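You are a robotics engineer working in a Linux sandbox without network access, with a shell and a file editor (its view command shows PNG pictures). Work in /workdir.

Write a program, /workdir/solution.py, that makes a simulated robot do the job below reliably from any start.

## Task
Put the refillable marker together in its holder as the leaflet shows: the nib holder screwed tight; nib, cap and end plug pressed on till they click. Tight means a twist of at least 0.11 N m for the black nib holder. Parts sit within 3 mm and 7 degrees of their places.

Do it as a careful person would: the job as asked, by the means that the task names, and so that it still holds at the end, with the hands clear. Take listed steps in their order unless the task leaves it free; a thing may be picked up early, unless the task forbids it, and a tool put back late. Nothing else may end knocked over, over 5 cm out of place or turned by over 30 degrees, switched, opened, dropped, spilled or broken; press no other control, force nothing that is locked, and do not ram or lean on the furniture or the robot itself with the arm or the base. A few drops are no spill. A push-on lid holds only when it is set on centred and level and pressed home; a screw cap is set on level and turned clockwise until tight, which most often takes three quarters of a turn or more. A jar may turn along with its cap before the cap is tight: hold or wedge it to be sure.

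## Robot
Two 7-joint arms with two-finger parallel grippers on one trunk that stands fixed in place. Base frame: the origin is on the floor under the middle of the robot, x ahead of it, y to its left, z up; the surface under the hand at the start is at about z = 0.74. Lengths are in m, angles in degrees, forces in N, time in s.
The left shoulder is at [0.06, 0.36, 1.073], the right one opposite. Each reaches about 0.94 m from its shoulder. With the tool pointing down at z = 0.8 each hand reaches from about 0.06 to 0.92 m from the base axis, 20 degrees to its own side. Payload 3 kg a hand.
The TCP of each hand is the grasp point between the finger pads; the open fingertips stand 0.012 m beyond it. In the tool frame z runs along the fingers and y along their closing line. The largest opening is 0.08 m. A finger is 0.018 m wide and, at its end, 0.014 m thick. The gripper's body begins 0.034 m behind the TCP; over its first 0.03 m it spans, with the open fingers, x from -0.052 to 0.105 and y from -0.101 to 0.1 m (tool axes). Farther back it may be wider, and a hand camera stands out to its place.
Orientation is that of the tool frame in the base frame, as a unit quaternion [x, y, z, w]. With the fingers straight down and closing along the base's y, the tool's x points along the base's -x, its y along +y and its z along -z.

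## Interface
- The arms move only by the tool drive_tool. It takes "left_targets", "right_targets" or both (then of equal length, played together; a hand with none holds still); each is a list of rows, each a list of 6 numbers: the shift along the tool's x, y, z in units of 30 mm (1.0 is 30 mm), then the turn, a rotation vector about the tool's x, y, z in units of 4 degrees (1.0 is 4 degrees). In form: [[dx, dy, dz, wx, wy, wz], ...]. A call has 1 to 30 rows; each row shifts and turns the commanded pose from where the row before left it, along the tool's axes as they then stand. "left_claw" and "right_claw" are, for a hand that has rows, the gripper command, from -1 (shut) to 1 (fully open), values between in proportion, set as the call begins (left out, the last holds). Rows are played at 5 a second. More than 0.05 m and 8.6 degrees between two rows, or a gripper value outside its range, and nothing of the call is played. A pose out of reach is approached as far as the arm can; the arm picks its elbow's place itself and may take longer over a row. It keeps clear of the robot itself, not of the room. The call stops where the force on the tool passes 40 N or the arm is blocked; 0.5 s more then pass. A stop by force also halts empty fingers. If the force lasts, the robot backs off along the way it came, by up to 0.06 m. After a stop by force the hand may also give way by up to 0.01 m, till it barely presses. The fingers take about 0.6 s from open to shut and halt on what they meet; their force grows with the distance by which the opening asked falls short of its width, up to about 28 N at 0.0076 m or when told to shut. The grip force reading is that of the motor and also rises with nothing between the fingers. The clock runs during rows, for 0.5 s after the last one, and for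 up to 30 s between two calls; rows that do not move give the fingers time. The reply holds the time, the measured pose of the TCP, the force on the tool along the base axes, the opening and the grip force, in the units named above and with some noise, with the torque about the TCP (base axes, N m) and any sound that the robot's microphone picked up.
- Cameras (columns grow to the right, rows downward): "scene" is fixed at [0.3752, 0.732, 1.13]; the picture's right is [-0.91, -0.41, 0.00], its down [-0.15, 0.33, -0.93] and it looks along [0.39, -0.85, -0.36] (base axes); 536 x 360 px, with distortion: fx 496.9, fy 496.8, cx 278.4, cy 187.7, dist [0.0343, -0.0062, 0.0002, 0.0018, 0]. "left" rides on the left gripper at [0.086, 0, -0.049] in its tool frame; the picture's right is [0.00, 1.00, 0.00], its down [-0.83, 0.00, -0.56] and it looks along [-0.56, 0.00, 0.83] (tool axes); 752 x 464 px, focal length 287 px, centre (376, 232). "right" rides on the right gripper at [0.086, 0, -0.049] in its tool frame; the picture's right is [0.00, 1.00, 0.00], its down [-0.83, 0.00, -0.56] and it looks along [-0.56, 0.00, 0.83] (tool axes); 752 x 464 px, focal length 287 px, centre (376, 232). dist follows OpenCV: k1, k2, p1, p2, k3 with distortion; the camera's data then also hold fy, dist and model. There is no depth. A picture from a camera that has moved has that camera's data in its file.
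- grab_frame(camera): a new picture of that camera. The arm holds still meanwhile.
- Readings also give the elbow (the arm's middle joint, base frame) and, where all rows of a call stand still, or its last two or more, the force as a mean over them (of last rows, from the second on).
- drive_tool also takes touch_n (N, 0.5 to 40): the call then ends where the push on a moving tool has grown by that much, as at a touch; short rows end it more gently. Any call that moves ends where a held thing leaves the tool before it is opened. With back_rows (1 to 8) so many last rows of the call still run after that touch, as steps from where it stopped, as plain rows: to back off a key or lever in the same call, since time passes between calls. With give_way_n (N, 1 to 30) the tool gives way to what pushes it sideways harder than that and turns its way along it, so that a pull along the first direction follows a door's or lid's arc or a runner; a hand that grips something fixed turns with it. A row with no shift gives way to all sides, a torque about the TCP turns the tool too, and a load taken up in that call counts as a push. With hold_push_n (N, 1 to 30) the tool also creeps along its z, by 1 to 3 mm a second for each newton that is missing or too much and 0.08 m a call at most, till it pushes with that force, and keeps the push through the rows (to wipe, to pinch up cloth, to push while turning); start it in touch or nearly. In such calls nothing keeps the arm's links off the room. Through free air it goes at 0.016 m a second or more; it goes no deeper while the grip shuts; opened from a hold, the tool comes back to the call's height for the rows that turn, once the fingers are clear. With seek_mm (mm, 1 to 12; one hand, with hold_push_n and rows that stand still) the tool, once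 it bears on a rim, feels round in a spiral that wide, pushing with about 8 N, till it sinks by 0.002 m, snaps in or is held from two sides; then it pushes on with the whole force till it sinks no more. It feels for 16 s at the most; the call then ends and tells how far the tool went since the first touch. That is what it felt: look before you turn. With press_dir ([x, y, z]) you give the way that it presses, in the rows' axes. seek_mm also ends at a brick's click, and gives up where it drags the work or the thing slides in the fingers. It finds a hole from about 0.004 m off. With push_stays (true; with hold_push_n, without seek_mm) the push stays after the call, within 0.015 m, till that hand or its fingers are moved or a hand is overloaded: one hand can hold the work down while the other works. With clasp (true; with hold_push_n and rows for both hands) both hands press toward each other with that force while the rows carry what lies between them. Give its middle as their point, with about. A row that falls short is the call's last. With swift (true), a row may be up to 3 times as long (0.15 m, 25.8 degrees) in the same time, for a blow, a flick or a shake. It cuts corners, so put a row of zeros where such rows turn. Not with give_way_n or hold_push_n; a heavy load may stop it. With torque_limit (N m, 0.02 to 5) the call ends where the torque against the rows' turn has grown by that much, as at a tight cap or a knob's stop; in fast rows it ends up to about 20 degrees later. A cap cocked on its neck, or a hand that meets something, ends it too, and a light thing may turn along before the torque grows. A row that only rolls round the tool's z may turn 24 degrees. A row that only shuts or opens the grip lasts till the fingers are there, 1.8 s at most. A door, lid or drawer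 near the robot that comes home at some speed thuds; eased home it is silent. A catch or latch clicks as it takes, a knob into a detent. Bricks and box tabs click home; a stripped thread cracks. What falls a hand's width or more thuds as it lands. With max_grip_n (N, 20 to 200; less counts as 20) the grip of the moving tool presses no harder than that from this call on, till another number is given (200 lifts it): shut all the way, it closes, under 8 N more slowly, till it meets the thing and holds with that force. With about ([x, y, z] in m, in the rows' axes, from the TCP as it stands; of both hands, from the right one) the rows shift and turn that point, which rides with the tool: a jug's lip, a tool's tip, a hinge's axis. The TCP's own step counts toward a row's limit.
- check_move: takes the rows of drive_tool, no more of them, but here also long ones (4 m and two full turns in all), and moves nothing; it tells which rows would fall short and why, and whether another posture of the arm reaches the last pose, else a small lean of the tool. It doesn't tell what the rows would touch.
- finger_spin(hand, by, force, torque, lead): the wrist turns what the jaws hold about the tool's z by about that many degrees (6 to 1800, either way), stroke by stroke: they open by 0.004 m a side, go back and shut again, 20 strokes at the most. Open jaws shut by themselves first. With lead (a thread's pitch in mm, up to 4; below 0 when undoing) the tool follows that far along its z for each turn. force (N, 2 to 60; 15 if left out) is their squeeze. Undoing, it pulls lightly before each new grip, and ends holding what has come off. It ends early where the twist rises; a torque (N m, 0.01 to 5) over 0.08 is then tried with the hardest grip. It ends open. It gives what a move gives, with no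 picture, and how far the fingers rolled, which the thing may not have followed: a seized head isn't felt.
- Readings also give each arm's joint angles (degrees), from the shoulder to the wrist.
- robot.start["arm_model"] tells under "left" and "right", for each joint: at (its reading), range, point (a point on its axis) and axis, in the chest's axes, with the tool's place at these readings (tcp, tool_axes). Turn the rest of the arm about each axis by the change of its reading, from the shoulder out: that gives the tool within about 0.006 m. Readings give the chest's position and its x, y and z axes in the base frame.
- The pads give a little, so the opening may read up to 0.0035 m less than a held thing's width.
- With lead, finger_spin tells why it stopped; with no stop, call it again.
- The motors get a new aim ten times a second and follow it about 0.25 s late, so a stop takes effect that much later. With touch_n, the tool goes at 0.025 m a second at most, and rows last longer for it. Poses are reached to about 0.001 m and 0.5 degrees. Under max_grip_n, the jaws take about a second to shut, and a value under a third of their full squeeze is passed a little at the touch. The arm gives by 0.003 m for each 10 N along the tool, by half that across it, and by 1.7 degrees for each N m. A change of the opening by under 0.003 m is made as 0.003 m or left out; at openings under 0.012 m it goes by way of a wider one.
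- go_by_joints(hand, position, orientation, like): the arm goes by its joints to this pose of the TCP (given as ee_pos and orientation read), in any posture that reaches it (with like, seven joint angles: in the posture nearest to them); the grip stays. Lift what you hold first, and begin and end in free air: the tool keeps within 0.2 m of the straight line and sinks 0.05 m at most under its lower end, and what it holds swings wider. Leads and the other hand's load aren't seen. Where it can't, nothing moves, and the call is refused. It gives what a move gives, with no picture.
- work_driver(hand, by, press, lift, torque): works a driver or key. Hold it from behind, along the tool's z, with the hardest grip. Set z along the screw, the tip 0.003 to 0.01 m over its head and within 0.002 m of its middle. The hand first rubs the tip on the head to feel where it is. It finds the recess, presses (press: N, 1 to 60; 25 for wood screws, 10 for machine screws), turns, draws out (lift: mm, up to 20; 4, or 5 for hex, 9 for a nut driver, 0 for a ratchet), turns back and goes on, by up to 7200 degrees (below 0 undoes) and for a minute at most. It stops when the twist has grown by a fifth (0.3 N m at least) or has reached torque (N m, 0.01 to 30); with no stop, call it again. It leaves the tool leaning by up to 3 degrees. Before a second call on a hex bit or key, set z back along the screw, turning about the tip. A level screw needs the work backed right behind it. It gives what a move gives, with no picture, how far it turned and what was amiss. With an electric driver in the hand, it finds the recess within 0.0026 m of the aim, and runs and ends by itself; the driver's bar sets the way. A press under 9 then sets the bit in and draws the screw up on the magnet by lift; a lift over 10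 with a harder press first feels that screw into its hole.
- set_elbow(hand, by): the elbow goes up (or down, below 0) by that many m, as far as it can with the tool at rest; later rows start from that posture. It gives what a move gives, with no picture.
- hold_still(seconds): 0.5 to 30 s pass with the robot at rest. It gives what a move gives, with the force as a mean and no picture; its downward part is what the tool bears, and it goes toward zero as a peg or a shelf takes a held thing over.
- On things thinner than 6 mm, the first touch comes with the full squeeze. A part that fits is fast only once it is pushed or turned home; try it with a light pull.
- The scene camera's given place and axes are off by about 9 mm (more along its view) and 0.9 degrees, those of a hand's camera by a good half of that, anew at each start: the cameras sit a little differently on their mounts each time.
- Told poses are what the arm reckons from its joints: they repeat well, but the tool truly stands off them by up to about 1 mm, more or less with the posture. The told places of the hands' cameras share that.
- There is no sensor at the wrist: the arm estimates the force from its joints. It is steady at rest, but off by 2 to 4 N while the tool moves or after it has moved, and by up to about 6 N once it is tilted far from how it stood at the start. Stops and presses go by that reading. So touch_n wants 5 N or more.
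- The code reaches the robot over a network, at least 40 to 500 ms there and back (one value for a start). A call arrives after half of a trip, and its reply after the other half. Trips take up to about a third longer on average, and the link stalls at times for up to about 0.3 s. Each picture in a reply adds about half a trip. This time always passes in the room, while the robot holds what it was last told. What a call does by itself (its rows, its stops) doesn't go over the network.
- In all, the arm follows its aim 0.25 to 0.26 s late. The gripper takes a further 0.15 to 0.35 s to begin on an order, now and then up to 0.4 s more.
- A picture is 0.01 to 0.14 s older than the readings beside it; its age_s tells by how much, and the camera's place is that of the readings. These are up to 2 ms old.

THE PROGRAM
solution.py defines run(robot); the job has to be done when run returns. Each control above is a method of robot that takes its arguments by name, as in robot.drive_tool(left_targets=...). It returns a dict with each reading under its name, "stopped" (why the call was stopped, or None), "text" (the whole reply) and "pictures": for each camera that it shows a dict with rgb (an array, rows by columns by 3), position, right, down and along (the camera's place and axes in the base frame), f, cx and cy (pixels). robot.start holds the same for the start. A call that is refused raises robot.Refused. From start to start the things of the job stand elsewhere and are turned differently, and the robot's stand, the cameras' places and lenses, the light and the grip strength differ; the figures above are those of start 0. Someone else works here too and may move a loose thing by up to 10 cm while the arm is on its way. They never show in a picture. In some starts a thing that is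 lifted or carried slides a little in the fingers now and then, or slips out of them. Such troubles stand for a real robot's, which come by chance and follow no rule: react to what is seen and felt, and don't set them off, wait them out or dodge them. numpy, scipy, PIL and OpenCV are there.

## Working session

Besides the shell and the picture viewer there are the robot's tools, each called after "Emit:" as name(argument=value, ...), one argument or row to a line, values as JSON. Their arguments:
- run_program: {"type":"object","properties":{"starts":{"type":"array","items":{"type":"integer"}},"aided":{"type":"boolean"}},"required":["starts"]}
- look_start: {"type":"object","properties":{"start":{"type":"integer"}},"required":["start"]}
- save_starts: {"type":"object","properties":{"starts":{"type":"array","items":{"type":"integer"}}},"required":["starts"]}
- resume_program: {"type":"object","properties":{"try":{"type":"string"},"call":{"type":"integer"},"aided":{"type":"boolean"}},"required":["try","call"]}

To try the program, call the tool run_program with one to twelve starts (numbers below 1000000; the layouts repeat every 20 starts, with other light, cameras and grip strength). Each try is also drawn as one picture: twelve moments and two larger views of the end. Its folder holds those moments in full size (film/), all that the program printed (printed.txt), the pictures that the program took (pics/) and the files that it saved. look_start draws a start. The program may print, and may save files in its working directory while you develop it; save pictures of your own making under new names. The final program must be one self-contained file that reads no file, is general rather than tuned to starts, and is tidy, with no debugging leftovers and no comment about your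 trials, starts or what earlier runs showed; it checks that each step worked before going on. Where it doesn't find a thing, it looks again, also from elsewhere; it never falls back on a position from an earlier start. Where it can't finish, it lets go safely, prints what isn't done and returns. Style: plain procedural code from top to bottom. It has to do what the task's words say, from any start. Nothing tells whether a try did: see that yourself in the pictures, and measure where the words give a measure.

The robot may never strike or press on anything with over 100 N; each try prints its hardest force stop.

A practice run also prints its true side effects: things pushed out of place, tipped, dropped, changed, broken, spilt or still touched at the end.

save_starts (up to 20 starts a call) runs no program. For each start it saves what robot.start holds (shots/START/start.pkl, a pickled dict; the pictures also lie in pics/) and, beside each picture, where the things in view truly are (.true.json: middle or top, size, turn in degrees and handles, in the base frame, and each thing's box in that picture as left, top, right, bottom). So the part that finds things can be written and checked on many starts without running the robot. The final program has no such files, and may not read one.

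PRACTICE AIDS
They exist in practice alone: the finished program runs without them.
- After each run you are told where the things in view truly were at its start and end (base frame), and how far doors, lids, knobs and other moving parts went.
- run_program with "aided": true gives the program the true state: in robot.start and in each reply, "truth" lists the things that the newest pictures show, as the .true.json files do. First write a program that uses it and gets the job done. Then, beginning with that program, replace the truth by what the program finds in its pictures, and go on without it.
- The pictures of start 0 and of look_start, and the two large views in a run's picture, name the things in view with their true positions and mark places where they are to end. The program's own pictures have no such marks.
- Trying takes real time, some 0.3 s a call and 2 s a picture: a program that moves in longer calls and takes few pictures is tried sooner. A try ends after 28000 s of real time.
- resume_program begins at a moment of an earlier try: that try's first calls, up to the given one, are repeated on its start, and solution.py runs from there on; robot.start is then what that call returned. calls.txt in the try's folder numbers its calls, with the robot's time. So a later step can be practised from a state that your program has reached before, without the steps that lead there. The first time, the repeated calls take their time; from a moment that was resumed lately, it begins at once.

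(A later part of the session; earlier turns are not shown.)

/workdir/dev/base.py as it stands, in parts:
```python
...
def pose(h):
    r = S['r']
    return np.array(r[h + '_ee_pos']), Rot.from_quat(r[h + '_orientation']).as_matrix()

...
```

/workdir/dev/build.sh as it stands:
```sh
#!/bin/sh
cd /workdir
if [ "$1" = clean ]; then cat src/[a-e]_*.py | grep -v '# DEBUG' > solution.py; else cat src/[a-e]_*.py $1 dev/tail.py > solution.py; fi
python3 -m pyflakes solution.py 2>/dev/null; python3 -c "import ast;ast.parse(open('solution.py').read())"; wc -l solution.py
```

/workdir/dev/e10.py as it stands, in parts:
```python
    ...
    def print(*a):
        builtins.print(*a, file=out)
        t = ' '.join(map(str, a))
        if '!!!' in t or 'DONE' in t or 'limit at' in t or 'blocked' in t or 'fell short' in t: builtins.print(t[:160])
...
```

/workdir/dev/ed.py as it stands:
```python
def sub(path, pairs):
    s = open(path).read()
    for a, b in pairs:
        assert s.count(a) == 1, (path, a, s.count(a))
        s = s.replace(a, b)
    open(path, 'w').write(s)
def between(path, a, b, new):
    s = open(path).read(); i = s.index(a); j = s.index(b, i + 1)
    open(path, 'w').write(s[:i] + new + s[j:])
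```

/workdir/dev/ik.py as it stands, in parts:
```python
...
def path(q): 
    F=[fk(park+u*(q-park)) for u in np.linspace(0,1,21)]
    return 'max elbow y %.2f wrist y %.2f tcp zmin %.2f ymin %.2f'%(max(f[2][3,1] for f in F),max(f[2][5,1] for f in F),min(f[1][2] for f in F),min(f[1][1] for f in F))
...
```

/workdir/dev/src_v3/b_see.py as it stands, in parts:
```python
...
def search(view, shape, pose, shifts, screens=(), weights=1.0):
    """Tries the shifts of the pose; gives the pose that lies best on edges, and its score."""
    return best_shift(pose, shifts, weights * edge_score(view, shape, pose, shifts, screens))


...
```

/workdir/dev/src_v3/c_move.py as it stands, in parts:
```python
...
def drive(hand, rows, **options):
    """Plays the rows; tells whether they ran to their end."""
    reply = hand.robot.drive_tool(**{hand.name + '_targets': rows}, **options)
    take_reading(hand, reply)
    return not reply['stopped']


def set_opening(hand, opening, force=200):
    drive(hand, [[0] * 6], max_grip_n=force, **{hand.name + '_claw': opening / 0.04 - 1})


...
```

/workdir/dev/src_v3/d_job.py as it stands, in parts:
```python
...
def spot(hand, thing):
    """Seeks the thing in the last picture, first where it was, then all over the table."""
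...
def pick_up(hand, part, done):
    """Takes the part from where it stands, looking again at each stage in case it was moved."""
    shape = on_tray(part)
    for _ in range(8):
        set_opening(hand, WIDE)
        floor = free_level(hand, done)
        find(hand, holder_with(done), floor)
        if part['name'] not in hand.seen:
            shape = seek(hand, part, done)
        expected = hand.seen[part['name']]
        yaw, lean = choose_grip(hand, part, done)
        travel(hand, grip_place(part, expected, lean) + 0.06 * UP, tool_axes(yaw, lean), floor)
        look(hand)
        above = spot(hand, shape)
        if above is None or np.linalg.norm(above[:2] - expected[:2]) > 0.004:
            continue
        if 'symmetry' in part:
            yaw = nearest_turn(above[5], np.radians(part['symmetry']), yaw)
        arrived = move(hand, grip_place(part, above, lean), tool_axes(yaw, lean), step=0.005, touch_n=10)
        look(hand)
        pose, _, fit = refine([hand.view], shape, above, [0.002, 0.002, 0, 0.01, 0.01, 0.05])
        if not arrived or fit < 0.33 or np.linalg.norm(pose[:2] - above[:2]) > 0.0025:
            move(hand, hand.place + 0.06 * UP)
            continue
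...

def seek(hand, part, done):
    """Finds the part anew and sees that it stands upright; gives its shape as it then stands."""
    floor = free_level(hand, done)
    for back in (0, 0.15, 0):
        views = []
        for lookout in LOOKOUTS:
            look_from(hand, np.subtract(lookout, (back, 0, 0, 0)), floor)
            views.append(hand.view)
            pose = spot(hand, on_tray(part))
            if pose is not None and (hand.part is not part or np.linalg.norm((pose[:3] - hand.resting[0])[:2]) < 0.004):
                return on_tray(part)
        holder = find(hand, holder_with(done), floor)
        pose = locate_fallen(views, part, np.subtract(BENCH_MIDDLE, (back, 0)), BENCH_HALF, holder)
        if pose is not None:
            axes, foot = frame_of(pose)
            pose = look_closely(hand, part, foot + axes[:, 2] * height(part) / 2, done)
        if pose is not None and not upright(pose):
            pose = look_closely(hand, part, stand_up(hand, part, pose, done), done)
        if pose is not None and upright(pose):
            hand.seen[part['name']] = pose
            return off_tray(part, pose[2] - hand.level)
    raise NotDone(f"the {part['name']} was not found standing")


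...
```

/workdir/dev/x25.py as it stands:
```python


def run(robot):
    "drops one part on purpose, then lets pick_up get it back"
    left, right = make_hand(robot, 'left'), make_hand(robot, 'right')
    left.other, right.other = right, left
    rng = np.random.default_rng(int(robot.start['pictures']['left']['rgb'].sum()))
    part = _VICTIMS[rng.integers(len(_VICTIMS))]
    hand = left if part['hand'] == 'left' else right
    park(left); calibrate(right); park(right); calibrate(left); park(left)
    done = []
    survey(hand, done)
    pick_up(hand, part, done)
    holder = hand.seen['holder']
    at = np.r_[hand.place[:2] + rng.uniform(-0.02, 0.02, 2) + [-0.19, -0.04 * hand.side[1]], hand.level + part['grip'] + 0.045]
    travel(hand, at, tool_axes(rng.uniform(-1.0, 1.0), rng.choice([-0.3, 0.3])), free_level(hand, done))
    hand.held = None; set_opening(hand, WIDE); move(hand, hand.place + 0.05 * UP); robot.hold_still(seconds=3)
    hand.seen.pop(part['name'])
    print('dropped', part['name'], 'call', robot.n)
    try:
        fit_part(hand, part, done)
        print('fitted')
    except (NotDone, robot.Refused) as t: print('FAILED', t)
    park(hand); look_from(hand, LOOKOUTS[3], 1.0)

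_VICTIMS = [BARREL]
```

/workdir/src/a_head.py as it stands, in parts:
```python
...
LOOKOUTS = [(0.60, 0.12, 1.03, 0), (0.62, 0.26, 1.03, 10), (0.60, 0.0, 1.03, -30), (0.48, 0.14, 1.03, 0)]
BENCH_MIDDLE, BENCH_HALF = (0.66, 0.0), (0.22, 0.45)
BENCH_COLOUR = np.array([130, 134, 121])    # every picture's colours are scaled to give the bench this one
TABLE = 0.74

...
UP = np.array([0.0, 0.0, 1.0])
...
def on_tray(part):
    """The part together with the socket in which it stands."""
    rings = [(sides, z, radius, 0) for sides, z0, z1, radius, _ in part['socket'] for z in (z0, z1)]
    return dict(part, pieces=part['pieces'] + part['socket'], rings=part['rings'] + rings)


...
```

Emit:
run_program(
  starts=[371,373,374,375],
  aided=true,
)

```text
start 371: the program ran to its end; ended at 658 s after 251 calls; force stops 0; side effects: none; picture: runs/036_start371/film.png
truly, at the start (base frame, m): steel marker holder middle [0.644, -0.04, 0.764], turned 53.0 degrees; marker barrel middle [0.727, 0.195, 0.797], turned -86.0 degrees; teal ink cartridge middle [0.733, 0.119, 0.799], turned -86.0 degrees; teal collar middle [0.652, 0.152, 0.754], turned -86.0 degrees; black nib holder middle [0.729, -0.182, 0.766], turned -90.0 degrees; felt nib middle [0.649, -0.182, 0.764], turned -90.0 degrees; white marker cap middle [0.729, -0.258, 0.775], turned -90.0 degrees; teal end plug middle [0.649, -0.258, 0.754], turned -90.0 degrees; barrel tray middle [0.69, 0.154, 0.753], turned -86.0 degrees; nib tray middle [0.689, -0.22, 0.75], turned -90.0 degrees
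truly, at the end (base frame, m): steel marker holder middle [0.644, -0.04, 0.764], turned 53.0 degrees; marker barrel middle [0.474, 0.144, 0.75], turned -102.0 degrees; teal ink cartridge middle [0.733, 0.119, 0.799], turned -86.0 degrees; teal collar middle [0.652, 0.152, 0.754], turned -86.0 degrees; black nib holder middle [0.729, -0.182, 0.766], turned -90.0 degrees; felt nib middle [0.649, -0.182, 0.764], turned -90.0 degrees; white marker cap middle [0.729, -0.258, 0.775], turned -90.0 degrees; teal end plug middle [0.649, -0.258, 0.754], turned -90.0 degrees; barrel tray middle [0.69, 0.154, 0.753], turned -86.0 degrees; nib tray middle [0.689, -0.22, 0.75], turned -90.0 degrees
dropped barrel call 48
FAILED the barrel could not be picked up
{'elbow': 0.51, 'pick_up': 2, 'choose_grip': 9, 'clear': 5.0, 'check_grip': 1, 'seek': 8}

start 373: the program ran to its end; ended at 462 s after 209 calls; force stops 0; side effects: none; picture: runs/036_start373/film.png
truly, at the start (base frame, m): steel marker holder middle [0.58, 0.015, 0.764], turned -164.0 degrees; marker barrel middle [0.674, 0.249, 0.797], turned -92.0 degrees; teal ink cartridge middle [0.672, 0.173, 0.799], turned -92.0 degrees; teal collar middle [0.595, 0.213, 0.754], turned -92.0 degrees; black nib holder middle [0.679, -0.132, 0.766], turned -90.0 degrees; felt nib middle [0.599, -0.132, 0.764], turned -90.0 degrees; white marker cap middle [0.679, -0.208, 0.775], turned -90.0 degrees; teal end plug middle [0.599, -0.208, 0.754], turned -90.0 degrees; nib tray middle [0.639, -0.17, 0.75], turned -90.0 degrees; barrel tray middle [0.633, 0.212, 0.753], turned -92.0 degrees; marker leaflet middle [0.885, -0.027, 0.873], turned -80.0 degrees
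truly, at the end (base frame, m): steel marker holder middle [0.58, 0.015, 0.764], turned -164.0 degrees; marker barrel middle [0.58, 0.015, 0.815], turned -103.0 degrees; teal ink cartridge middle [0.672, 0.173, 0.799], turned -92.0 degrees; teal collar middle [0.595, 0.213, 0.754], turned -92.0 degrees; black nib holder middle [0.679, -0.132, 0.766], turned -90.0 degrees; felt nib middle [0.599, -0.132, 0.764], turned -90.0 degrees; white marker cap middle [0.679, -0.208, 0.775], turned -90.0 degrees; teal end plug middle [0.599, -0.208, 0.754], turned -90.0 degrees; barrel tray middle [0.633, 0.212, 0.753], turned -92.0 degrees; nib tray middle [0.639, -0.17, 0.75], turned -90.0 degrees
dropped barrel call 50
fitted
{'elbow': 0.48, 'pick_up': 2, 'choose_grip': 4, 'clear': 5.0, 'check_grip': 4, 'seek': 3, 'stand_up': 1, 'slid': {'barrel': 3}, 'lower_in': 1, 'standing_proud': 2}

start 374: the program ran to its end; ended at 326 s after 158 calls; force stops 0; side effects: none; picture: runs/036_start374/film.png
truly, at the start (base frame, m): steel marker holder middle [0.696, -0.025, 0.764], turned -167.0 degrees; marker barrel middle [0.673, 0.22, 0.797], turned -83.0 degrees; teal ink cartridge middle [0.682, 0.144, 0.799], turned -83.0 degrees; teal collar middle [0.6, 0.173, 0.754], turned -83.0 degrees; black nib holder middle [0.679, -0.182, 0.766], turned -90.0 degrees; felt nib middle [0.599, -0.182, 0.764], turned -90.0 degrees; white marker cap middle [0.679, -0.258, 0.775], turned -90.0 degrees; teal end plug middle [0.599, -0.258, 0.754], turned -90.0 degrees; nib tray middle [0.639, -0.22, 0.75], turned -90.0 degrees; barrel tray middle [0.638, 0.177, 0.753], turned -83.0 degrees
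truly, at the end (base frame, m): steel marker holder middle [0.696, -0.025, 0.764], turned -167.0 degrees; marker barrel middle [0.696, -0.025, 0.815], turned 73.0 degrees; teal ink cartridge middle [0.683, 0.144, 0.799], turned -83.0 degrees; teal collar middle [0.601, 0.172, 0.754], turned -83.0 degrees; black nib holder middle [0.679, -0.182, 0.766], turned -90.0 degrees; felt nib middle [0.599, -0.182, 0.764], turned -90.0 degrees; white marker cap middle [0.679, -0.258, 0.775], turned -90.0 degrees; teal end plug middle [0.599, -0.258, 0.754], turned -90.0 degrees; barrel tray middle [0.639, 0.177, 0.753], turned -83.0 degrees; nib tray middle [0.639, -0.22, 0.75], turned -90.0 degrees
dropped barrel call 49
fitted
{'elbow': 0.4, 'pick_up': 2, 'choose_grip': 2, 'clear': 5.0, 'check_grip': 4, 'seek': 1, 'stand_up': 1, 'lower_in': 1, 'standing_proud': 2}

start 375: the program ran to its end; ended at 303 s after 169 calls; force stops 0; side effects: none; picture: runs/036_start375/film.png
truly, at the start (base frame, m): steel marker holder middle [0.699, 0.039, 0.764], turned -134.0 degrees; marker barrel middle [0.729, 0.248, 0.797], turned -90.0 degrees; teal ink cartridge middle [0.729, 0.172, 0.799], turned -90.0 degrees; teal collar middle [0.651, 0.21, 0.754], turned -90.0 degrees; black nib holder middle [0.729, -0.132, 0.766], turned -90.0 degrees; felt nib middle [0.649, -0.132, 0.764], turned -90.0 degrees; white marker cap middle [0.729, -0.208, 0.775], turned -90.0 degrees; teal end plug middle [0.649, -0.208, 0.754], turned -90.0 degrees; barrel tray middle [0.689, 0.21, 0.753], turned -90.0 degrees; nib tray middle [0.689, -0.17, 0.75], turned -90.0 degrees
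truly, at the end (base frame, m): steel marker holder middle [0.699, 0.039, 0.764], turned -134.0 degrees; marker barrel middle [0.482, 0.155, 0.75], turned 104.0 degrees; teal ink cartridge middle [0.729, 0.172, 0.799], turned -90.0 degrees; teal collar middle [0.651, 0.21, 0.754], turned -90.0 degrees; black nib holder middle [0.729, -0.132, 0.766], turned -90.0 degrees; felt nib middle [0.649, -0.132, 0.764], turned -90.0 degrees; white marker cap middle [0.729, -0.208, 0.775], turned -90.0 degrees; teal end plug middle [0.649, -0.208, 0.754], turned -90.0 degrees; barrel tray middle [0.689, 0.21, 0.753], turned -90.0 degrees; nib tray middle [0.689, -0.17, 0.75], turned -90.0 degrees
dropped barrel call 52
FAILED the barrel could not be picked up
{'elbow': 0.42, 'pick_up': 2, 'choose_grip': 9, 'clear': 5.0, 'check_grip': 1, 'seek': 8}
```

```bash
cd /workdir && for r in 036_start371 036_start375; do echo == $r; sed -n '/> seek l/,$p' runs/$r/full.txt | grep -v " t[0-9]* l \| picture\|> spot\|> choose" | cut -c1-200 | head -45; done
```

```text
== 036_start371
    > seek l barrel ..
      < spot None [(0.12, 0.42)]
      < spot None []
      < spot None []
      < spot None []
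      > locate_fallen .. barrel [660.0, 0.0] (0.2200, 0.4500) [643.7, -40.0, 739.6] [0.0, 0.0, 52.9]
      < locate_fallen [834.7, -53.2, 752.8] [-89.6, 1.3, 127.4] 
          (51, 0.52, [835.0, -53.0, 753.0], [0.01, 1.0, 0.01])
          (9, 0.48, [840.0, -211.0, 754.0], [-0.11, -0.99, -0.06])
          (-6, 0.45, [830.0, -210.0, 751.0], [0.05, -1.0, 0.04])
      > look_closely l barrel [835.4, -0.7, 753.1] ..
        > locate_fallen .. barrel [835.4, -0.7] (0, 0) [643.7, -40.0, 739.6] [0.0, 0.0, 52.9]
            (-12, 0.44, [839.0, 51.0, 748.0], [-0.02, -1.0, 0.01])
            (-20, 0.43, [837.0, -54.0, 749.0], [0.02, 1.0, -0.01])
            (-111, 0.28, [840.0, 27.0, 748.0], [-0.08, -1.0, -0.01])
      < spot None [(0.21, 0.26)]
      < spot [726.0, 195.9, 744.6] [-0.0, -0.0, 25.5] [(0.35, 0.97), (0.29, 0.97)]
    < seek barrel 
    < choose_grip (-0.6013, 0.0000) 
    < spot None [(0.31, 0.71), (0.29, 0.7)]
    > seek l barrel ..
      < spot None [(0.14, 0.38)]
      < spot None []
      < spot None []
      < spot None []
      > locate_fallen .. barrel [660.0, 0.0] (0.2200, 0.4500) [643.7, -40.0, 739.6] [0.0, 0.0, 52.9]
      < locate_fallen [833.9, -53.3, 751.6] [-89.4, 1.1, 106.1] 
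          (73, 0.54, [834.0, -53.0, 752.0], [0.01, 1.0, 0.01])
          (-19, 0.44, [843.0, -53.0, 755.0], [-0.08, 1.0, -0.06])
          (-23, 0.42, [829.0, -211.0, 752.0], [0.39, -0.92, 0.01])
      > look_closely l barrel [834.6, -0.8, 752.1] ..
        > locate_fallen .. barrel [834.6, -0.8] (0, 0) [643.7, -40.0, 739.6] [0.0, 0.0, 52.9]
            (-19, 0.43, [839.0, 51.0, 750.0], [-0.02, -1.0, 0.01])
            (-23, 0.42, [837.0, -54.0, 750.0], [0.02, 1.0, -0.01])
            (-112, 0.28, [857.0, 24.0, 753.0], [-0.25, -0.97, -0.01])
      < spot None [(0.22, 0.39), (0.21, 0.38)]
      < spot [725.7, 195.8, 744.6] [-0.1, -0.1, 34.5] [(0.35, 0.97), (0.3, 0.96)]
    < seek barrel 
    < choose_grip (-0.4447, 0.0000) 
    < spot None [(0.29, 0.55), (0.26, 0.59)]
    > seek l barrel ..
      < spot None [(0.15, 0.38)]
      < spot None []
      < spot None []
      < spot None []
== 036_start375
    > seek l barrel ..
      < spot None [(0.19, 0.33)]
      < spot None []
      < spot None []
      < spot [726.2, 249.7, 745.5] [0.0, -0.1, 25.2] [(0.32, 0.93), (0.29, 0.93)]
    < seek barrel 
    < choose_grip (0.4394, 0.0000) 
    < spot None []
    > seek l barrel ..
      < spot None [(0.16, 0.36)]
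      < spot None []
      < spot None []
      < spot [727.1, 249.0, 745.5] [0.0, -0.1, 39.3] [(0.4, 0.89), (0.31, 0.93)]
    < seek barrel 
    < choose_grip (-0.3611, 0.0000) 
    < spot None [(0.31, 0.43), (0.24, 0.4)]
    > seek l barrel ..
      < spot None [(0.14, 0.4)]
      < spot None []
      < spot None []
      < spot [726.8, 249.0, 745.5] [0.0, 0.0, 39.3] [(0.35, 0.95), (0.31, 0.92)]
    < seek barrel 
    < choose_grip (-0.3620, 0.0000) 
    < spot None [(0.31, 0.38), (0.24, 0.48)]
    > seek l barrel ..
      < spot None []
      < spot None []
      < spot None []
      < spot [726.5, 250.1, 745.5] [-0.1, -0.1, 24.6] [(0.32, 0.92), (0.27, 0.98)]
    < seek barrel 
    < choose_grip (0.4291, 0.0000) 
    < spot None [(0.28, 0.42), (0.11, 0.46)]
    > seek l barrel ..
      < spot None []
      < spot None []
      < spot None []
      < spot [726.2, 249.3, 745.5] [-0.1, -0.2, 19.9] [(0.32, 0.94), (0.3, 0.98)]
    < seek barrel 
    < choose_grip (0.3477, 0.0000) 
    < spot None [(0.28, 0.43), (0.12, 0.44)]
    > seek l barrel ..
      < spot None []
      < spot None []
      < spot None []
      < spot [727.0, 249.0, 745.5] [0.1, -0.0, 39.2] [(0.38, 0.94), (0.32, 0.92)]
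```

```bash
cd /workdir && python3 - <<'E'
import glob,re,collections
cnt=collections.Counter(); ex=[]
for f in sorted(glob.glob('runs/0[12]*/full.txt')+glob.glob('runs/032*/full.txt')):
    if re.search(r'runs/0(0|10|11|12|2[5-9])',f): continue
    L=open(f).read().split('\n'); i=0
    while i<len(L):
        m=re.match(r'( *)> pick_up . (\w+)',L[i])
        if m:
            j=i+1; ind=len(m[1]); 
            while j<len(L) and L[j].startswith(' '*(ind+1)): j+=1
            blk=L[i:j]; g=sum('> choose_grip' in l for l in blk); n=sum('< spot None' in l for l in blk)
            cnt[(g,n)]+=1
            if g>1 or n: ex.append((f.split('/')[1],m[2],g,n))
            i=j
        else: i+=1
print(cnt); print(ex)
E
grep -h "> spot l barrel" -A1 runs/0[12]*/full.txt runs/032*/full.txt | grep '< spot \[' | sed -E 's/.*\[\(([0-9.]+), ([0-9.]+)\).*/\1 \2/' | sort -n | head -12 | tr '\n' ';'
```

```text
Counter({(1, 0): 321, (2, 0): 4, (0, 4): 2, (3, 0): 2, (8, 0): 1})
[('013_start200', 'cap', 0, 4), ('016_start213', 'collar', 2, 0), ('016_start215', 'nib', 2, 0), ('016_start219', 'collar', 2, 0), ('022_start322', 'cap', 0, 4), ('024_start340', 'collar', 3, 0), ('024_start343', 'nib', 2, 0), ('024_start347', 'cartridge', 8, 0), ('032_start203', 'nib', 3, 0)]
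0.43 0.95;0.53 0.89;0.59 0.89;0.61 0.91;0.61 0.91;0.62 0.87;0.62 0.88;0.64 0.87;0.64 0.91;0.64 0.91;0.65 0.86;0.65 0.88;
```

```bash
cd /workdir && grep -A32 "> pick_up l cartridge" runs/024_start347/full.txt | cut -c1-190; cat runs/024_start347/printed.txt; echo; grep -A34 "> pick_up r nib \.\." runs/032_start203/full.txt | cut -c1-190
```

```text
> pick_up l cartridge ..
  47 t79 l [680.6, 198.7, 959.5] [-0.1, 0.2, -31.2] F [2.9, -2.5, -0.5] Mz 0.18 op 0.0518 0.0   
  > choose_grip l cartridge ..
  < choose_grip (-0.1745, 0.0000) 
  48 t80 l [677.9, 172.2, 914.5] [0.2, -0.1, -9.4] F [1.3, -0.5, -0.4] Mz 0.12 op 0.0518 0.0   
  49 picture 
  > spot l cartridge
  < spot [677.9, 172.2, 745.3] [0.1, 0.0, 0.0] [(0.72, 0.96), (0.55, 0.83)]
  50 t84 l [679.0, 171.8, 862.0] [0.3, -0.3, -10.0] F [1.9, -2.2, 0.5] Mz 0.07 op 0.0518 0.0 STOP stopped in row 12 (left hand): TOUCH  
  51 picture 
  52 t86 l [678.6, 172.4, 922.1] [-0.1, -0.0, -10.4] F [2.3, 0.0, -1.9] Mz 0.01 op 0.0518 0.1   
  53 t87 l [678.5, 172.5, 921.8] [-0.1, -0.0, -10.4] F [2.6, 0.0, -1.5] Mz 0.07 op 0.0518 0.1   
  > choose_grip l cartridge ..
  < choose_grip (-0.1745, 0.0000) 
  54 t88 l [678.3, 171.8, 915.1] [-0.1, 0.1, -10.0] F [1.1, -0.6, -1.6] Mz 0.09 op 0.0518 0.0   
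  55 picture 
  > spot l cartridge
  < spot [677.8, 172.3, 745.3] [0.2, 0.1, -0.0] [(0.8, 0.96), (0.52, 0.82)]
  56 t92 l [678.9, 172.1, 862.1] [0.3, -0.3, -10.0] F [0.6, -1.5, 1.7] Mz 0.15 op 0.0518 0.3 STOP stopped in row 12 (left hand): TOUCH  
  57 picture 
  58 t94 l [678.6, 172.0, 922.2] [0.1, -0.3, -10.0] F [0.9, -1.6, -2.0] Mz -0.09 op 0.0518 0.0   
  59 t95 l [678.5, 172.1, 921.7] [0.1, -0.3, -9.9] F [1.1, -1.7, -1.4] Mz -0.1 op 0.0518 0.0   
  > choose_grip l cartridge ..
  < choose_grip (-0.1745, 0.0000) 
  60 t96 l [677.6, 172.6, 915.0] [-0.1, 0.1, -9.9] F [1.3, -1.8, 0.0] Mz 0.06 op 0.0518 0.2   
  61 picture 
  > spot l cartridge
  < spot [677.7, 172.6, 745.3] [0.3, -0.1, -0.0] [(0.82, 0.97), (0.52, 0.81)]
  62 t100 l [678.2, 172.6, 862.1] [0.2, 0.0, -9.9] F [1.9, -1.1, 1.4] Mz 0.03 op 0.0518 0.0 STOP stopped in row 12 (left hand): TOUCH  
  63 picture 
  64 t102 l [677.9, 172.4, 922.2] [0.1, -0.1, -9.9] F [2.2, -1.1, -1.5] Mz -0.02 op 0.0518 0.0   
  65 t103 l [677.8, 172.6, 921.8] [0.1, -0.1, -9.9] F [2.5, -0.9, -1.2] Mz 0.02 op 0.0518 0.1   
  > choose_grip l cartridge ..
the cartridge could not be picked up
barrel h219 d1 z5 t0; collar h177 d1 z5 t0; nib holder h143 d0 z5 t0; nib h188 d2 z7 t0; cap h246 d114 z-3 t90; end plug h234 d1 z22 t0
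{'choose_grip': 14, 'check_grip': 6}

  > pick_up r nib ..
    251 t353 r [648.4, 18.6, 926.9] [0.1, 0.1, 81.6] F [0.6, 1.1, 0.2] Mz -0.01 op 0.0521 0.1   
    > choose_grip r nib ..
    < choose_grip (0.0000, 0.0000) 
    252 t354 r [648.2, 18.7, 937.7] [0.1, 0.1, 81.6] F [0.8, -0.1, -1.0] Mz -0.09 op 0.0521 0.0   
    253 t357 r [606.6, -157.3, 938.3] [-0.1, 0.3, -0.1] F [0.8, 0.9, 0.2] Mz -0.08 op 0.0521 0.0   
    254 t358 r [607.3, -156.5, 834.8] [0.2, -0.1, 0.2] F [0.5, 0.2, 1.3] Mz -0.08 op 0.0521 0.1   
    255 picture 
    > spot r nib
    < spot [606.4, -157.1, 747.7] [-0.0, 0.1, 0.0] [(0.83, 0.92), (0.39, 0.87)]
    256 t362 r [605.5, -157.6, 774.6] [0.2, -0.1, 0.2] F [1.0, -0.4, 2.3] Mz -0.07 op 0.0521 0.0   
    257 picture 
    > settle r [606.8, -157.1, 774.7] ..
      258 t363 r [606.6, -157.0, 774.8] [-0.5, -0.1, -0.5] F [0.2, 0.2, 0.9] Mz -0.09 op 0.0521 0.0   
    259 t364 r [606.5, -157.1, 774.7] [-0.5, -0.1, -0.5] F [0.3, 0.0, 0.8] Mz -0.09 op 0.0099 44.6    {nib 607 -157 747 t1}
    260 t365 r [607.5, -158.0, 814.4] [-0.5, -0.1, -0.5] F [-0.4, 0.6, 0.8] Mz -0.1 op 0.0101 43.9    {nib 608 -158 786 t1}
    > check_grip r
      261 picture 
      > locate_along v nib [607.3, -158.0, 787.5] [-0.2, 0.1, -0.0] -0.0170 0.0080
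      < locate_along [607.3, -158.3, 787.5] [-0.2, 0.1, -0.0] [(0.63, 0), (0.63, -0.0), (0.59, 0.5)]
  > line_up r .. [0.0, 0.0]
    262 t367 r [607.3, -158.0, 950.4] [-0.5, -0.0, -0.5] F [1.3, 0.5, -0.4] Mz -0.09 op 0.0101 43.8    {nib 608 -158 922 t1}
    263 t370 r [647.2, 20.0, 949.4] [0.2, -0.1, 32.9] F [0.4, -0.2, 0.1] Mz -0.06 op 0.0101 44.3    {nib 647 20 921 t0}
    > check_grip r
      264 picture 
      > locate_along v nib [646.7, 19.6, 922.4] [0.2, 0.3, 33.3] -0.0170 0.0080
      < locate_along [646.8, 19.6, 922.4] [0.2, 0.3, 33.3] [(0.67, 0), (0.71, 0.2), (0.68, -0.0)]
    > spot r holder
    < spot [648.5, 18.2, 740.7] [0.0, 0.0, 88.3] [(0.94, 0.8), (0.94, 0.8)]
    265 t373 r [648.9, 17.5, 933.1] [-0.3, -0.2, 32.9] F [0.9, 0.1, 1.3] Mz -0.07 op 0.0101 44.3    {nib 649 18 905 t1}
    > check_grip r
      266 picture 
      > locate_along v nib [648.6, 17.3, 906.0] [-0.4, -0.0, 33.3] -0.0170 0.0080
      < locate_along [648.6, 17.3, 906.2] [-0.4, -0.1, 33.3] [(0.66, 0), (0.72, 0.1), (0.68, -0.1)]
    > spot r holder
```

```bash
cd /workdir && python3 - <<'E'
import sys; sys.path.insert(0,'dev')
from ed import *
sub('src/d_job.py', [
("""    shape = on_tray(part)
    for _ in range(8):""", """    shape, misses = on_tray(part), 0
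    for _ in range(8):"""),
("shape = seek(hand, part, done)", "shape = seek(hand, part, done, try_tray=misses < 2)"),
("""        above = spot(hand, shape)
        if above is None or""", """        above = spot(hand, shape)
        misses += above is None
        if above is None or"""),
("""def seek(hand, part, done):
    \"\"\"Finds the part anew and sees that it stands upright; gives its shape as it then stands.\"\"\"
""", """def seek(hand, part, done, try_tray):
    \"\"\"Finds the part anew and sees that it stands upright; gives its shape as it then stands.

    From afar an empty socket can look like a full one, so the tray may be left out.
    \"\"\"
"""),
("""            pose = spot(hand, on_tray(part))
            if pose is not None and (hand.part is not part or np.linalg.norm((pose[:3] - hand.resting[0])[:2]) < 0.004):
""", """            pose = spot(hand, on_tray(part)) if try_tray else None
            if pose is not None and (hand.part is not part or np.linalg.norm(pose[:2] - hand.resting[0][:2]) < 0.004):
"""),
])
E
dev/build.sh dev/x25.py; grep -A14 "> pick_up r nib holder" runs/032_start203/full.txt | cut -c1-200
```

```text
1253 solution.py
  > pick_up r nib holder ..
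    139 t170 r [599.6, -121.0, 1029.8] [0.3, 0.1, -0.2] F [-0.3, 0.6, -0.4] Mz -0.18 op 0.0519 0.1   
    > choose_grip r nib holder ..
    < choose_grip (0.1745, 0.0000) 
    140 t172 r [687.2, -164.4, 923.4] [-0.3, 0.1, 9.9] F [0.8, -0.2, 0.9] Mz -0.02 op 0.0519 0.1   
    141 t173 r [687.0, -165.5, 836.9] [-0.1, -0.2, 10.3] F [-0.4, 0.5, 0.4] Mz -0.08 op 0.0519 0.1    {NH 668 -176 745 t0}
    142 picture  {NH 645 -191 745 t0}
    > spot r nib holder
    < spot [650.6, -188.0, 745.7] [0.0, -0.2, 0.0] [(0.83, 0.95), (0.34, 0.88)]
    143 t174 r [686.9, -165.9, 836.9] [-0.1, -0.2, 10.3] F [-0.4, 0.4, 0.3] Mz -0.1 op 0.0519 0.1    {NH 636 -197 745 t0}
    > choose_grip r nib holder ..
    < choose_grip (-0.1745, 0.0000) 
    144 t176 r [686.3, -166.0, 922.7] [-0.1, -0.2, 10.3] F [0.3, -0.1, -0.7] Mz 0.06 op 0.0519 0.1   
    145 t177 r [650.9, -188.4, 921.8] [0.2, 0.0, -10.1] F [1.1, 0.8, 0.5] Mz -0.09 op 0.0519 0.0   
    146 t178 r [650.2, -187.6, 836.8] [-0.1, -0.1, -9.9] F [-0.2, -0.5, 0.7] Mz -0.1 op 0.0519 0.0   
```

Emit:
run_program(
  starts=[371,375,376],
  aided=true,
)

```text
start 371: the program ran to its end; ended at 72 s after 42 calls; force stops 0; side effects: none; picture: runs/037_start371/film.png
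truly, at the start (base frame, m): steel marker holder middle [0.644, -0.04, 0.764], turned 53.0 degrees; marker barrel middle [0.727, 0.195, 0.797], turned -86.0 degrees; teal ink cartridge middle [0.733, 0.119, 0.799], turned -86.0 degrees; teal collar middle [0.652, 0.152, 0.754], turned -86.0 degrees; black nib holder middle [0.729, -0.182, 0.766], turned -90.0 degrees; felt nib middle [0.649, -0.182, 0.764], turned -90.0 degrees; white marker cap middle [0.729, -0.258, 0.775], turned -90.0 degrees; teal end plug middle [0.649, -0.258, 0.754], turned -90.0 degrees; barrel tray middle [0.69, 0.154, 0.753], turned -86.0 degrees; nib tray middle [0.689, -0.22, 0.75], turned -90.0 degrees
truly, at the end (base frame, m): steel marker holder middle [0.644, -0.04, 0.764], turned 53.0 degrees; marker barrel middle [0.728, 0.196, 0.798], turned -87.0 degrees; teal ink cartridge middle [0.733, 0.119, 0.799], turned -86.0 degrees; teal collar middle [0.652, 0.152, 0.754], turned -86.0 degrees; black nib holder middle [0.729, -0.182, 0.766], turned -90.0 degrees; felt nib middle [0.649, -0.182, 0.764], turned -90.0 degrees; white marker cap middle [0.729, -0.258, 0.775], turned -90.0 degrees; teal end plug middle [0.649, -0.258, 0.754], turned -90.0 degrees; barrel tray middle [0.69, 0.154, 0.753], turned -86.0 degrees; nib tray middle [0.689, -0.22, 0.75], turned -90.0 degrees; marker leaflet middle [0.922, -0.162, 0.873], turned -91.0 degrees
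", line 586, in move
    return all(drive(hand, rows[first:first + 30], **options) for first in range(0, count, 30))
  File "solution.py", line 586, in <genexpr>
    return all(drive(hand, rows[first:first + 30], **options) for first in range(0, count, 30))
               ~~~~~^^^^^^^^^^^^^^^^^^^^^^^^^^^^^^^^^^^^^^^^^
  File "solution.py", line 571, in drive
    take_reading(hand, reply)
    ~~~~~~~~~~~~^^^^^^^^^^^^^
  File "solution.py", line 565, in take_reading
    raise Slipped(f"the {hand.part['name']} slipped out of the fingers")
<run_path>.Slipped: the barrel slipped out of the fingers

{'elbow': 0.37, 'pick_up': 1, 'choose_grip': 1, 'clear': 5.0}

start 375: the program ran to its end; ended at 241 s after 112 calls; force stops 0; side effects: none; picture: runs/037_start375/film.png
truly, at the start (base frame, m): steel marker holder middle [0.699, 0.039, 0.764], turned -134.0 degrees; marker barrel middle [0.729, 0.248, 0.797], turned -90.0 degrees; teal ink cartridge middle [0.729, 0.172, 0.799], turned -90.0 degrees; teal collar middle [0.651, 0.21, 0.754], turned -90.0 degrees; black nib holder middle [0.729, -0.132, 0.766], turned -90.0 degrees; felt nib middle [0.649, -0.132, 0.764], turned -90.0 degrees; white marker cap middle [0.729, -0.208, 0.775], turned -90.0 degrees; teal end plug middle [0.649, -0.208, 0.754], turned -90.0 degrees; barrel tray middle [0.689, 0.21, 0.753], turned -90.0 degrees; nib tray middle [0.689, -0.17, 0.75], turned -90.0 degrees
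truly, at the end (base frame, m): steel marker holder middle [0.699, 0.039, 0.764], turned -134.0 degrees; marker barrel middle [0.469, 0.218, 0.75], turned 90.0 degrees; teal ink cartridge middle [0.729, 0.172, 0.799], turned -90.0 degrees; teal collar middle [0.651, 0.21, 0.754], turned -90.0 degrees; black nib holder middle [0.729, -0.132, 0.766], turned -90.0 degrees; felt nib middle [0.649, -0.132, 0.764], turned -90.0 degrees; white marker cap middle [0.729, -0.208, 0.775], turned -90.0 degrees; teal end plug middle [0.649, -0.208, 0.754], turned -90.0 degrees; barrel tray middle [0.689, 0.21, 0.753], turned -90.0 degrees; nib tray middle [0.689, -0.17, 0.75], turned -90.0 degrees
dropped barrel call 54
FAILED a place is out of the reach of the left hand
{'elbow': 0.41, 'pick_up': 2, 'choose_grip': 3, 'clear': 5.0, 'check_grip': 1, 'seek': 3, 'stand_up': 1}

start 376: the program ran to its end; ended at 196 s after 76 calls; force stops 0; side effects: none; picture: runs/037_start376/film.png
truly, at the start (base frame, m): steel marker holder middle [0.664, 0.028, 0.764], turned -156.0 degrees; marker barrel middle [0.68, 0.274, 0.797], turned -89.0 degrees; teal ink cartridge middle [0.681, 0.198, 0.799], turned -89.0 degrees; teal collar middle [0.603, 0.235, 0.754], turned -89.0 degrees; black nib holder middle [0.679, -0.132, 0.766], turned -90.0 degrees; felt nib middle [0.599, -0.132, 0.764], turned -90.0 degrees; white marker cap middle [0.679, -0.208, 0.775], turned -90.0 degrees; teal end plug middle [0.599, -0.208, 0.754], turned -90.0 degrees; nib tray middle [0.639, -0.17, 0.75], turned -90.0 degrees; barrel tray middle [0.641, 0.235, 0.753], turned -89.0 degrees; marker leaflet middle [0.912, -0.04, 0.873], turned -94.0 degrees
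truly, at the end (base frame, m): steel marker holder middle [0.664, 0.028, 0.764], turned -156.0 degrees; marker barrel middle [0.447, 0.201, 0.75], turned -52.0 degrees; teal ink cartridge middle [0.681, 0.198, 0.799], turned -89.0 degrees; teal collar middle [0.603, 0.235, 0.754], turned -89.0 degrees; black nib holder middle [0.679, -0.132, 0.766], turned -90.0 degrees; felt nib middle [0.599, -0.132, 0.764], turned -90.0 degrees; white marker cap middle [0.679, -0.208, 0.775], turned -90.0 degrees; teal end plug middle [0.599, -0.208, 0.754], turned -90.0 degrees; barrel tray middle [0.641, 0.235, 0.753], turned -89.0 degrees; nib tray middle [0.639, -0.17, 0.75], turned -90.0 degrees
dropped barrel call 48
FAILED the barrel was not found standing
{'elbow': 0.37, 'pick_up': 2, 'choose_grip': 1, 'clear': 5.0, 'check_grip': 1, 'seek': 1}
```

```bash
cd /workdir && sed -n '/> lift_fallen/,$p' runs/037_start375/full.txt | cut -c1-200 | head -24;  sed -n '/> seek l/,$p' runs/037_start376/full.txt | grep -v " t[0-9]* l \|> spot\|> choose\|spot None" | cut -c1-200 | head -45; dev/build.sh
```

```text
        > lift_fallen l barrel [873.9, -74.2, 752.5] [-89.9, 6.0, 110.7] ..
          98 t219 l [823.8, -11.3, 893.8] [0.3, -35.0, 37.2] F [0.5, 0.9, -2.3] Mz -0.08 op 0.0357 0.2   
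          99 t221 l [838.7, -16.4, 893.7] [8.2, -24.9, 0.5] F [-0.4, 0.9, -0.4] Mz -0.27 op 0.0357 0.0   
          100 t222 l [838.7, -15.9, 893.1] [8.2, -24.9, 1.1] F [0.3, 1.0, -0.6] Mz -0.27 op 0.0357 0.0   
          > settle l [877.0, -28.3, 893.4] ..
            101 t224 l [837.0, -15.8, 893.2] [7.9, -24.6, 2.0] F [0.4, 0.5, -0.3] Mz -0.24 op 0.0357 0.0   
            102 t225 l [836.6, -15.9, 893.8] [7.6, -24.7, 3.0] F [0.8, 0.9, -2.0] Mz -0.21 op 0.0357 0.0   
            103 t226 l [836.0, -14.7, 893.4] [7.3, -24.2, 3.6] F [-0.1, 1.2, -1.1] Mz -0.26 op 0.0357 0.1   
            104 t227 l [836.0, -14.5, 893.6] [6.8, -24.3, 4.9] F [-0.5, 0.8, -1.6] Mz -0.27 op 0.0357 0.1   
            105 t228 l [834.9, -14.6, 892.9] [6.9, -24.3, 5.4] F [-0.4, 0.4, -1.4] Mz -0.29 op 0.0357 0.2   
            106 t229 l [834.5, -14.0, 893.8] [6.5, -24.0, 6.4] F [-0.9, -0.9, -0.8] Mz -0.34 op 0.0357 0.1   
        107 t231 l [832.8, -12.6, 974.6] [6.3, -24.2, 6.4] F [0.7, 2.0, -1.5] Mz -0.25 op 0.0357 0.0   
        108 t235 l [501.3, 358.1, 1021.3] [-0.2, 0.2, -0.0] F [1.0, 0.6, -0.6] Mz -0.02 op 0.0357 0.2   
        109 t236 r [500.0, -359.5, 1020.1] [0.0, 0.5, 0.3] F [-2.0, 0.6, -0.4] Mz -0.13 op 0.08 0.1   
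110 t237 l [500.6, 360.3, 1020.7] [0.1, -0.2, -0.0] F [-0.8, 1.1, -0.6] Mz 0.07 op 0.0357 0.0   
111 t240 l [480.0, 140.0, 1028.8] [0.2, 0.3, 0.1] F [0.5, 1.1, -0.8] Mz -0.02 op 0.0357 0.0   
112 picture 
    > seek l barrel ..
      51 picture 
      53 picture 
      55 picture 
      57 picture 
      > locate_fallen .. barrel [660.0, 0.0] (0.2200, 0.4500) [665.3, 26.6, 740.1] [0.0, 0.0, 23.9]
          (-45, 0.41, [830.0, 69.0, 758.0], [0.04, 1.0, 0.03])
          (-57, 0.4, [812.0, -132.0, 761.0], [0.11, 0.99, -0.03])
          (-75, 0.34, [824.0, -169.0, 752.0], [-0.01, -1.0, -0.07])
      59 picture 
      61 picture 
      63 picture 
      65 picture 
      < spot [687.6, 271.3, 745.1] [-0.2, -0.1, 15.5] [(0.37, 0.96), (0.36, 0.96)]
      > locate_fallen .. barrel [510.0, 0.0] (0.2200, 0.4500) [665.3, 26.6, 740.1] [0.0, 0.0, 23.9]
          (-30, 0.41, [673.0, -206.0, 753.0], [0.79, -0.61, 0.02])
          (-35, 0.4, [679.0, -205.0, 753.0], [0.75, -0.66, 0.0])
          (-69, 0.37, [490.0, 234.0, 748.0], [-0.81, -0.59, 0.03])
      67 picture 
      69 picture 
      71 picture 
      73 picture 
      > locate_fallen .. barrel [660.0, 0.0] (0.2200, 0.4500) [665.3, 26.6, 740.1] [0.0, 0.0, 23.9]
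          (-38, 0.42, [812.0, -132.0, 761.0], [0.1, 0.99, -0.03])
          (-69, 0.36, [817.0, -145.0, 754.0], [-0.11, -0.99, 0.05])
          (-70, 0.35, [823.0, -168.0, 751.0], [0.0, -1.0, -0.04])
76 picture 
1227 solution.py
```

Emit:
run_program(
  starts=[371,373],
  aided=true,
)

```text
start 371: the program ran to its end; ended at 535 s after 342 calls; force stops 0; side effects: none; picture: runs/038_start371/film.png
truly, at the start (base frame, m): steel marker holder middle [0.644, -0.04, 0.764], turned 53.0 degrees; marker barrel middle [0.727, 0.195, 0.797], turned -86.0 degrees; teal ink cartridge middle [0.733, 0.119, 0.799], turned -86.0 degrees; teal collar middle [0.652, 0.152, 0.754], turned -86.0 degrees; black nib holder middle [0.729, -0.182, 0.766], turned -90.0 degrees; felt nib middle [0.649, -0.182, 0.764], turned -90.0 degrees; white marker cap middle [0.729, -0.258, 0.775], turned -90.0 degrees; teal end plug middle [0.649, -0.258, 0.754], turned -90.0 degrees; barrel tray middle [0.69, 0.154, 0.753], turned -86.0 degrees; nib tray middle [0.689, -0.22, 0.75], turned -90.0 degrees
truly, at the end (base frame, m): steel marker holder middle [0.644, -0.04, 0.764], turned 53.0 degrees; marker barrel middle [0.644, -0.04, 0.814], turned -127.0 degrees; teal ink cartridge middle [0.644, -0.04, 0.828], turned -110.0 degrees; teal collar middle [0.645, -0.041, 0.851], turned -119.0 degrees; black nib holder middle [0.644, -0.04, 0.876], turned -76.0 degrees; felt nib middle [0.644, -0.04, 0.9], turned -60.0 degrees; white marker cap middle [0.644, -0.04, 0.901], turned -61.0 degrees; teal end plug middle [0.644, -0.04, 0.933], turned -50.0 degrees; nib tray middle [0.689, -0.22, 0.75], turned -90.0 degrees; barrel tray middle [0.69, 0.155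, 0.753], turned -86.0 degrees
The marker is put together.
{'elbow': 0.37, 'clear': 5.0, 'check_grip': 24, 'lower_in': 8, 'slid': {'end plug': 3}}

start 373: the program ran to its end; ended at 503 s after 329 calls; force stops 0; side effects: none; picture: runs/038_start373/film.png
truly, at the start (base frame, m): steel marker holder middle [0.58, 0.015, 0.764], turned -164.0 degrees; marker barrel middle [0.674, 0.249, 0.797], turned -92.0 degrees; teal ink cartridge middle [0.672, 0.173, 0.799], turned -92.0 degrees; teal collar middle [0.595, 0.213, 0.754], turned -92.0 degrees; black nib holder middle [0.679, -0.132, 0.766], turned -90.0 degrees; felt nib middle [0.599, -0.132, 0.764], turned -90.0 degrees; white marker cap middle [0.679, -0.208, 0.775], turned -90.0 degrees; teal end plug middle [0.599, -0.208, 0.754], turned -90.0 degrees; nib tray middle [0.639, -0.17, 0.75], turned -90.0 degrees; barrel tray middle [0.633, 0.212, 0.753], turned -92.0 degrees; marker leaflet middle [0.885, -0.027, 0.873], turned -80.0 degrees
truly, at the end (base frame, m): steel marker holder middle [0.58, 0.015, 0.764], turned -164.0 degrees; marker barrel middle [0.58, 0.015, 0.814], turned -105.0 degrees; teal ink cartridge middle [0.58, 0.015, 0.828], turned -117.0 degrees; teal collar middle [0.58, 0.015, 0.851], turned -121.0 degrees; black nib holder middle [0.58, 0.015, 0.876], turned -70.0 degrees; felt nib middle [0.58, 0.015, 0.9], turned -86.0 degrees; white marker cap middle [0.58, 0.015, 0.901], turned -64.0 degrees; teal end plug middle [0.58, 0.015, 0.933], turned -64.0 degrees; barrel tray middle [0.633, 0.212, 0.753], turned -92.0 degrees; nib tray middle [0.639, -0.17, 0.75], turned -90.0 degrees
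The marker is put together.
{'elbow': 0.36, 'clear': 5.0}
```

```bash
cd /workdir && python3 - <<'E'
import sys; sys.path.insert(0,'dev')
from ed import *
sub('src/a_head.py', [("""BENCH_MIDDLE, BENCH_HALF = (0.66, 0.0), (0.22, 0.45)
""", """BENCH_MIDDLE, BENCH_HALF = (0.66, 0.0), (0.22, 0.45)
NEAR_MIDDLE, NEAR_HALF = (0.60, 0.0), (0.15, 0.45)    # the part of the bench where the fingers can point straight down
""")])
sub('src/d_job.py', [("np.subtract(BENCH_MIDDLE, (back, 0)), BENCH_HALF, holder)", "np.subtract(NEAR_MIDDLE, (back, 0)), NEAR_HALF, holder)")])
E
cat > dev/x26.py <<'E'


_move, _DROPPED, _RNG = move, set(), []
def move(hand, place, axes=None, step=0.03, **k):
    "lets each part go once, just after lift-off"
    if step == 0.012 and hand.held is not None and hand.part['name'] not in _DROPPED:
        if not _RNG: _RNG.append(np.random.default_rng(int(hand.robot.start['pictures']['left']['rgb'].sum())))
        _DROPPED.add(hand.part['name'])
        _move(hand, hand.place + _RNG[0].uniform(0.010, 0.020) * UP)
        held, hand.held = hand.held, None
        drive(hand, [[0, 0, -0.15, 0, 0, 0]] * 4, **{hand.name + '_claw': (hand.part['width'] + 0.006) / 0.04 - 1})
        _move(hand, hand.place + 0.02 * UP)
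        hand.held = held
        set_opening(hand, 0)
        return True
    return _move(hand, place, axes, step, **k)
E
dev/build.sh dev/x26.py
```

```text
1244 solution.py
```

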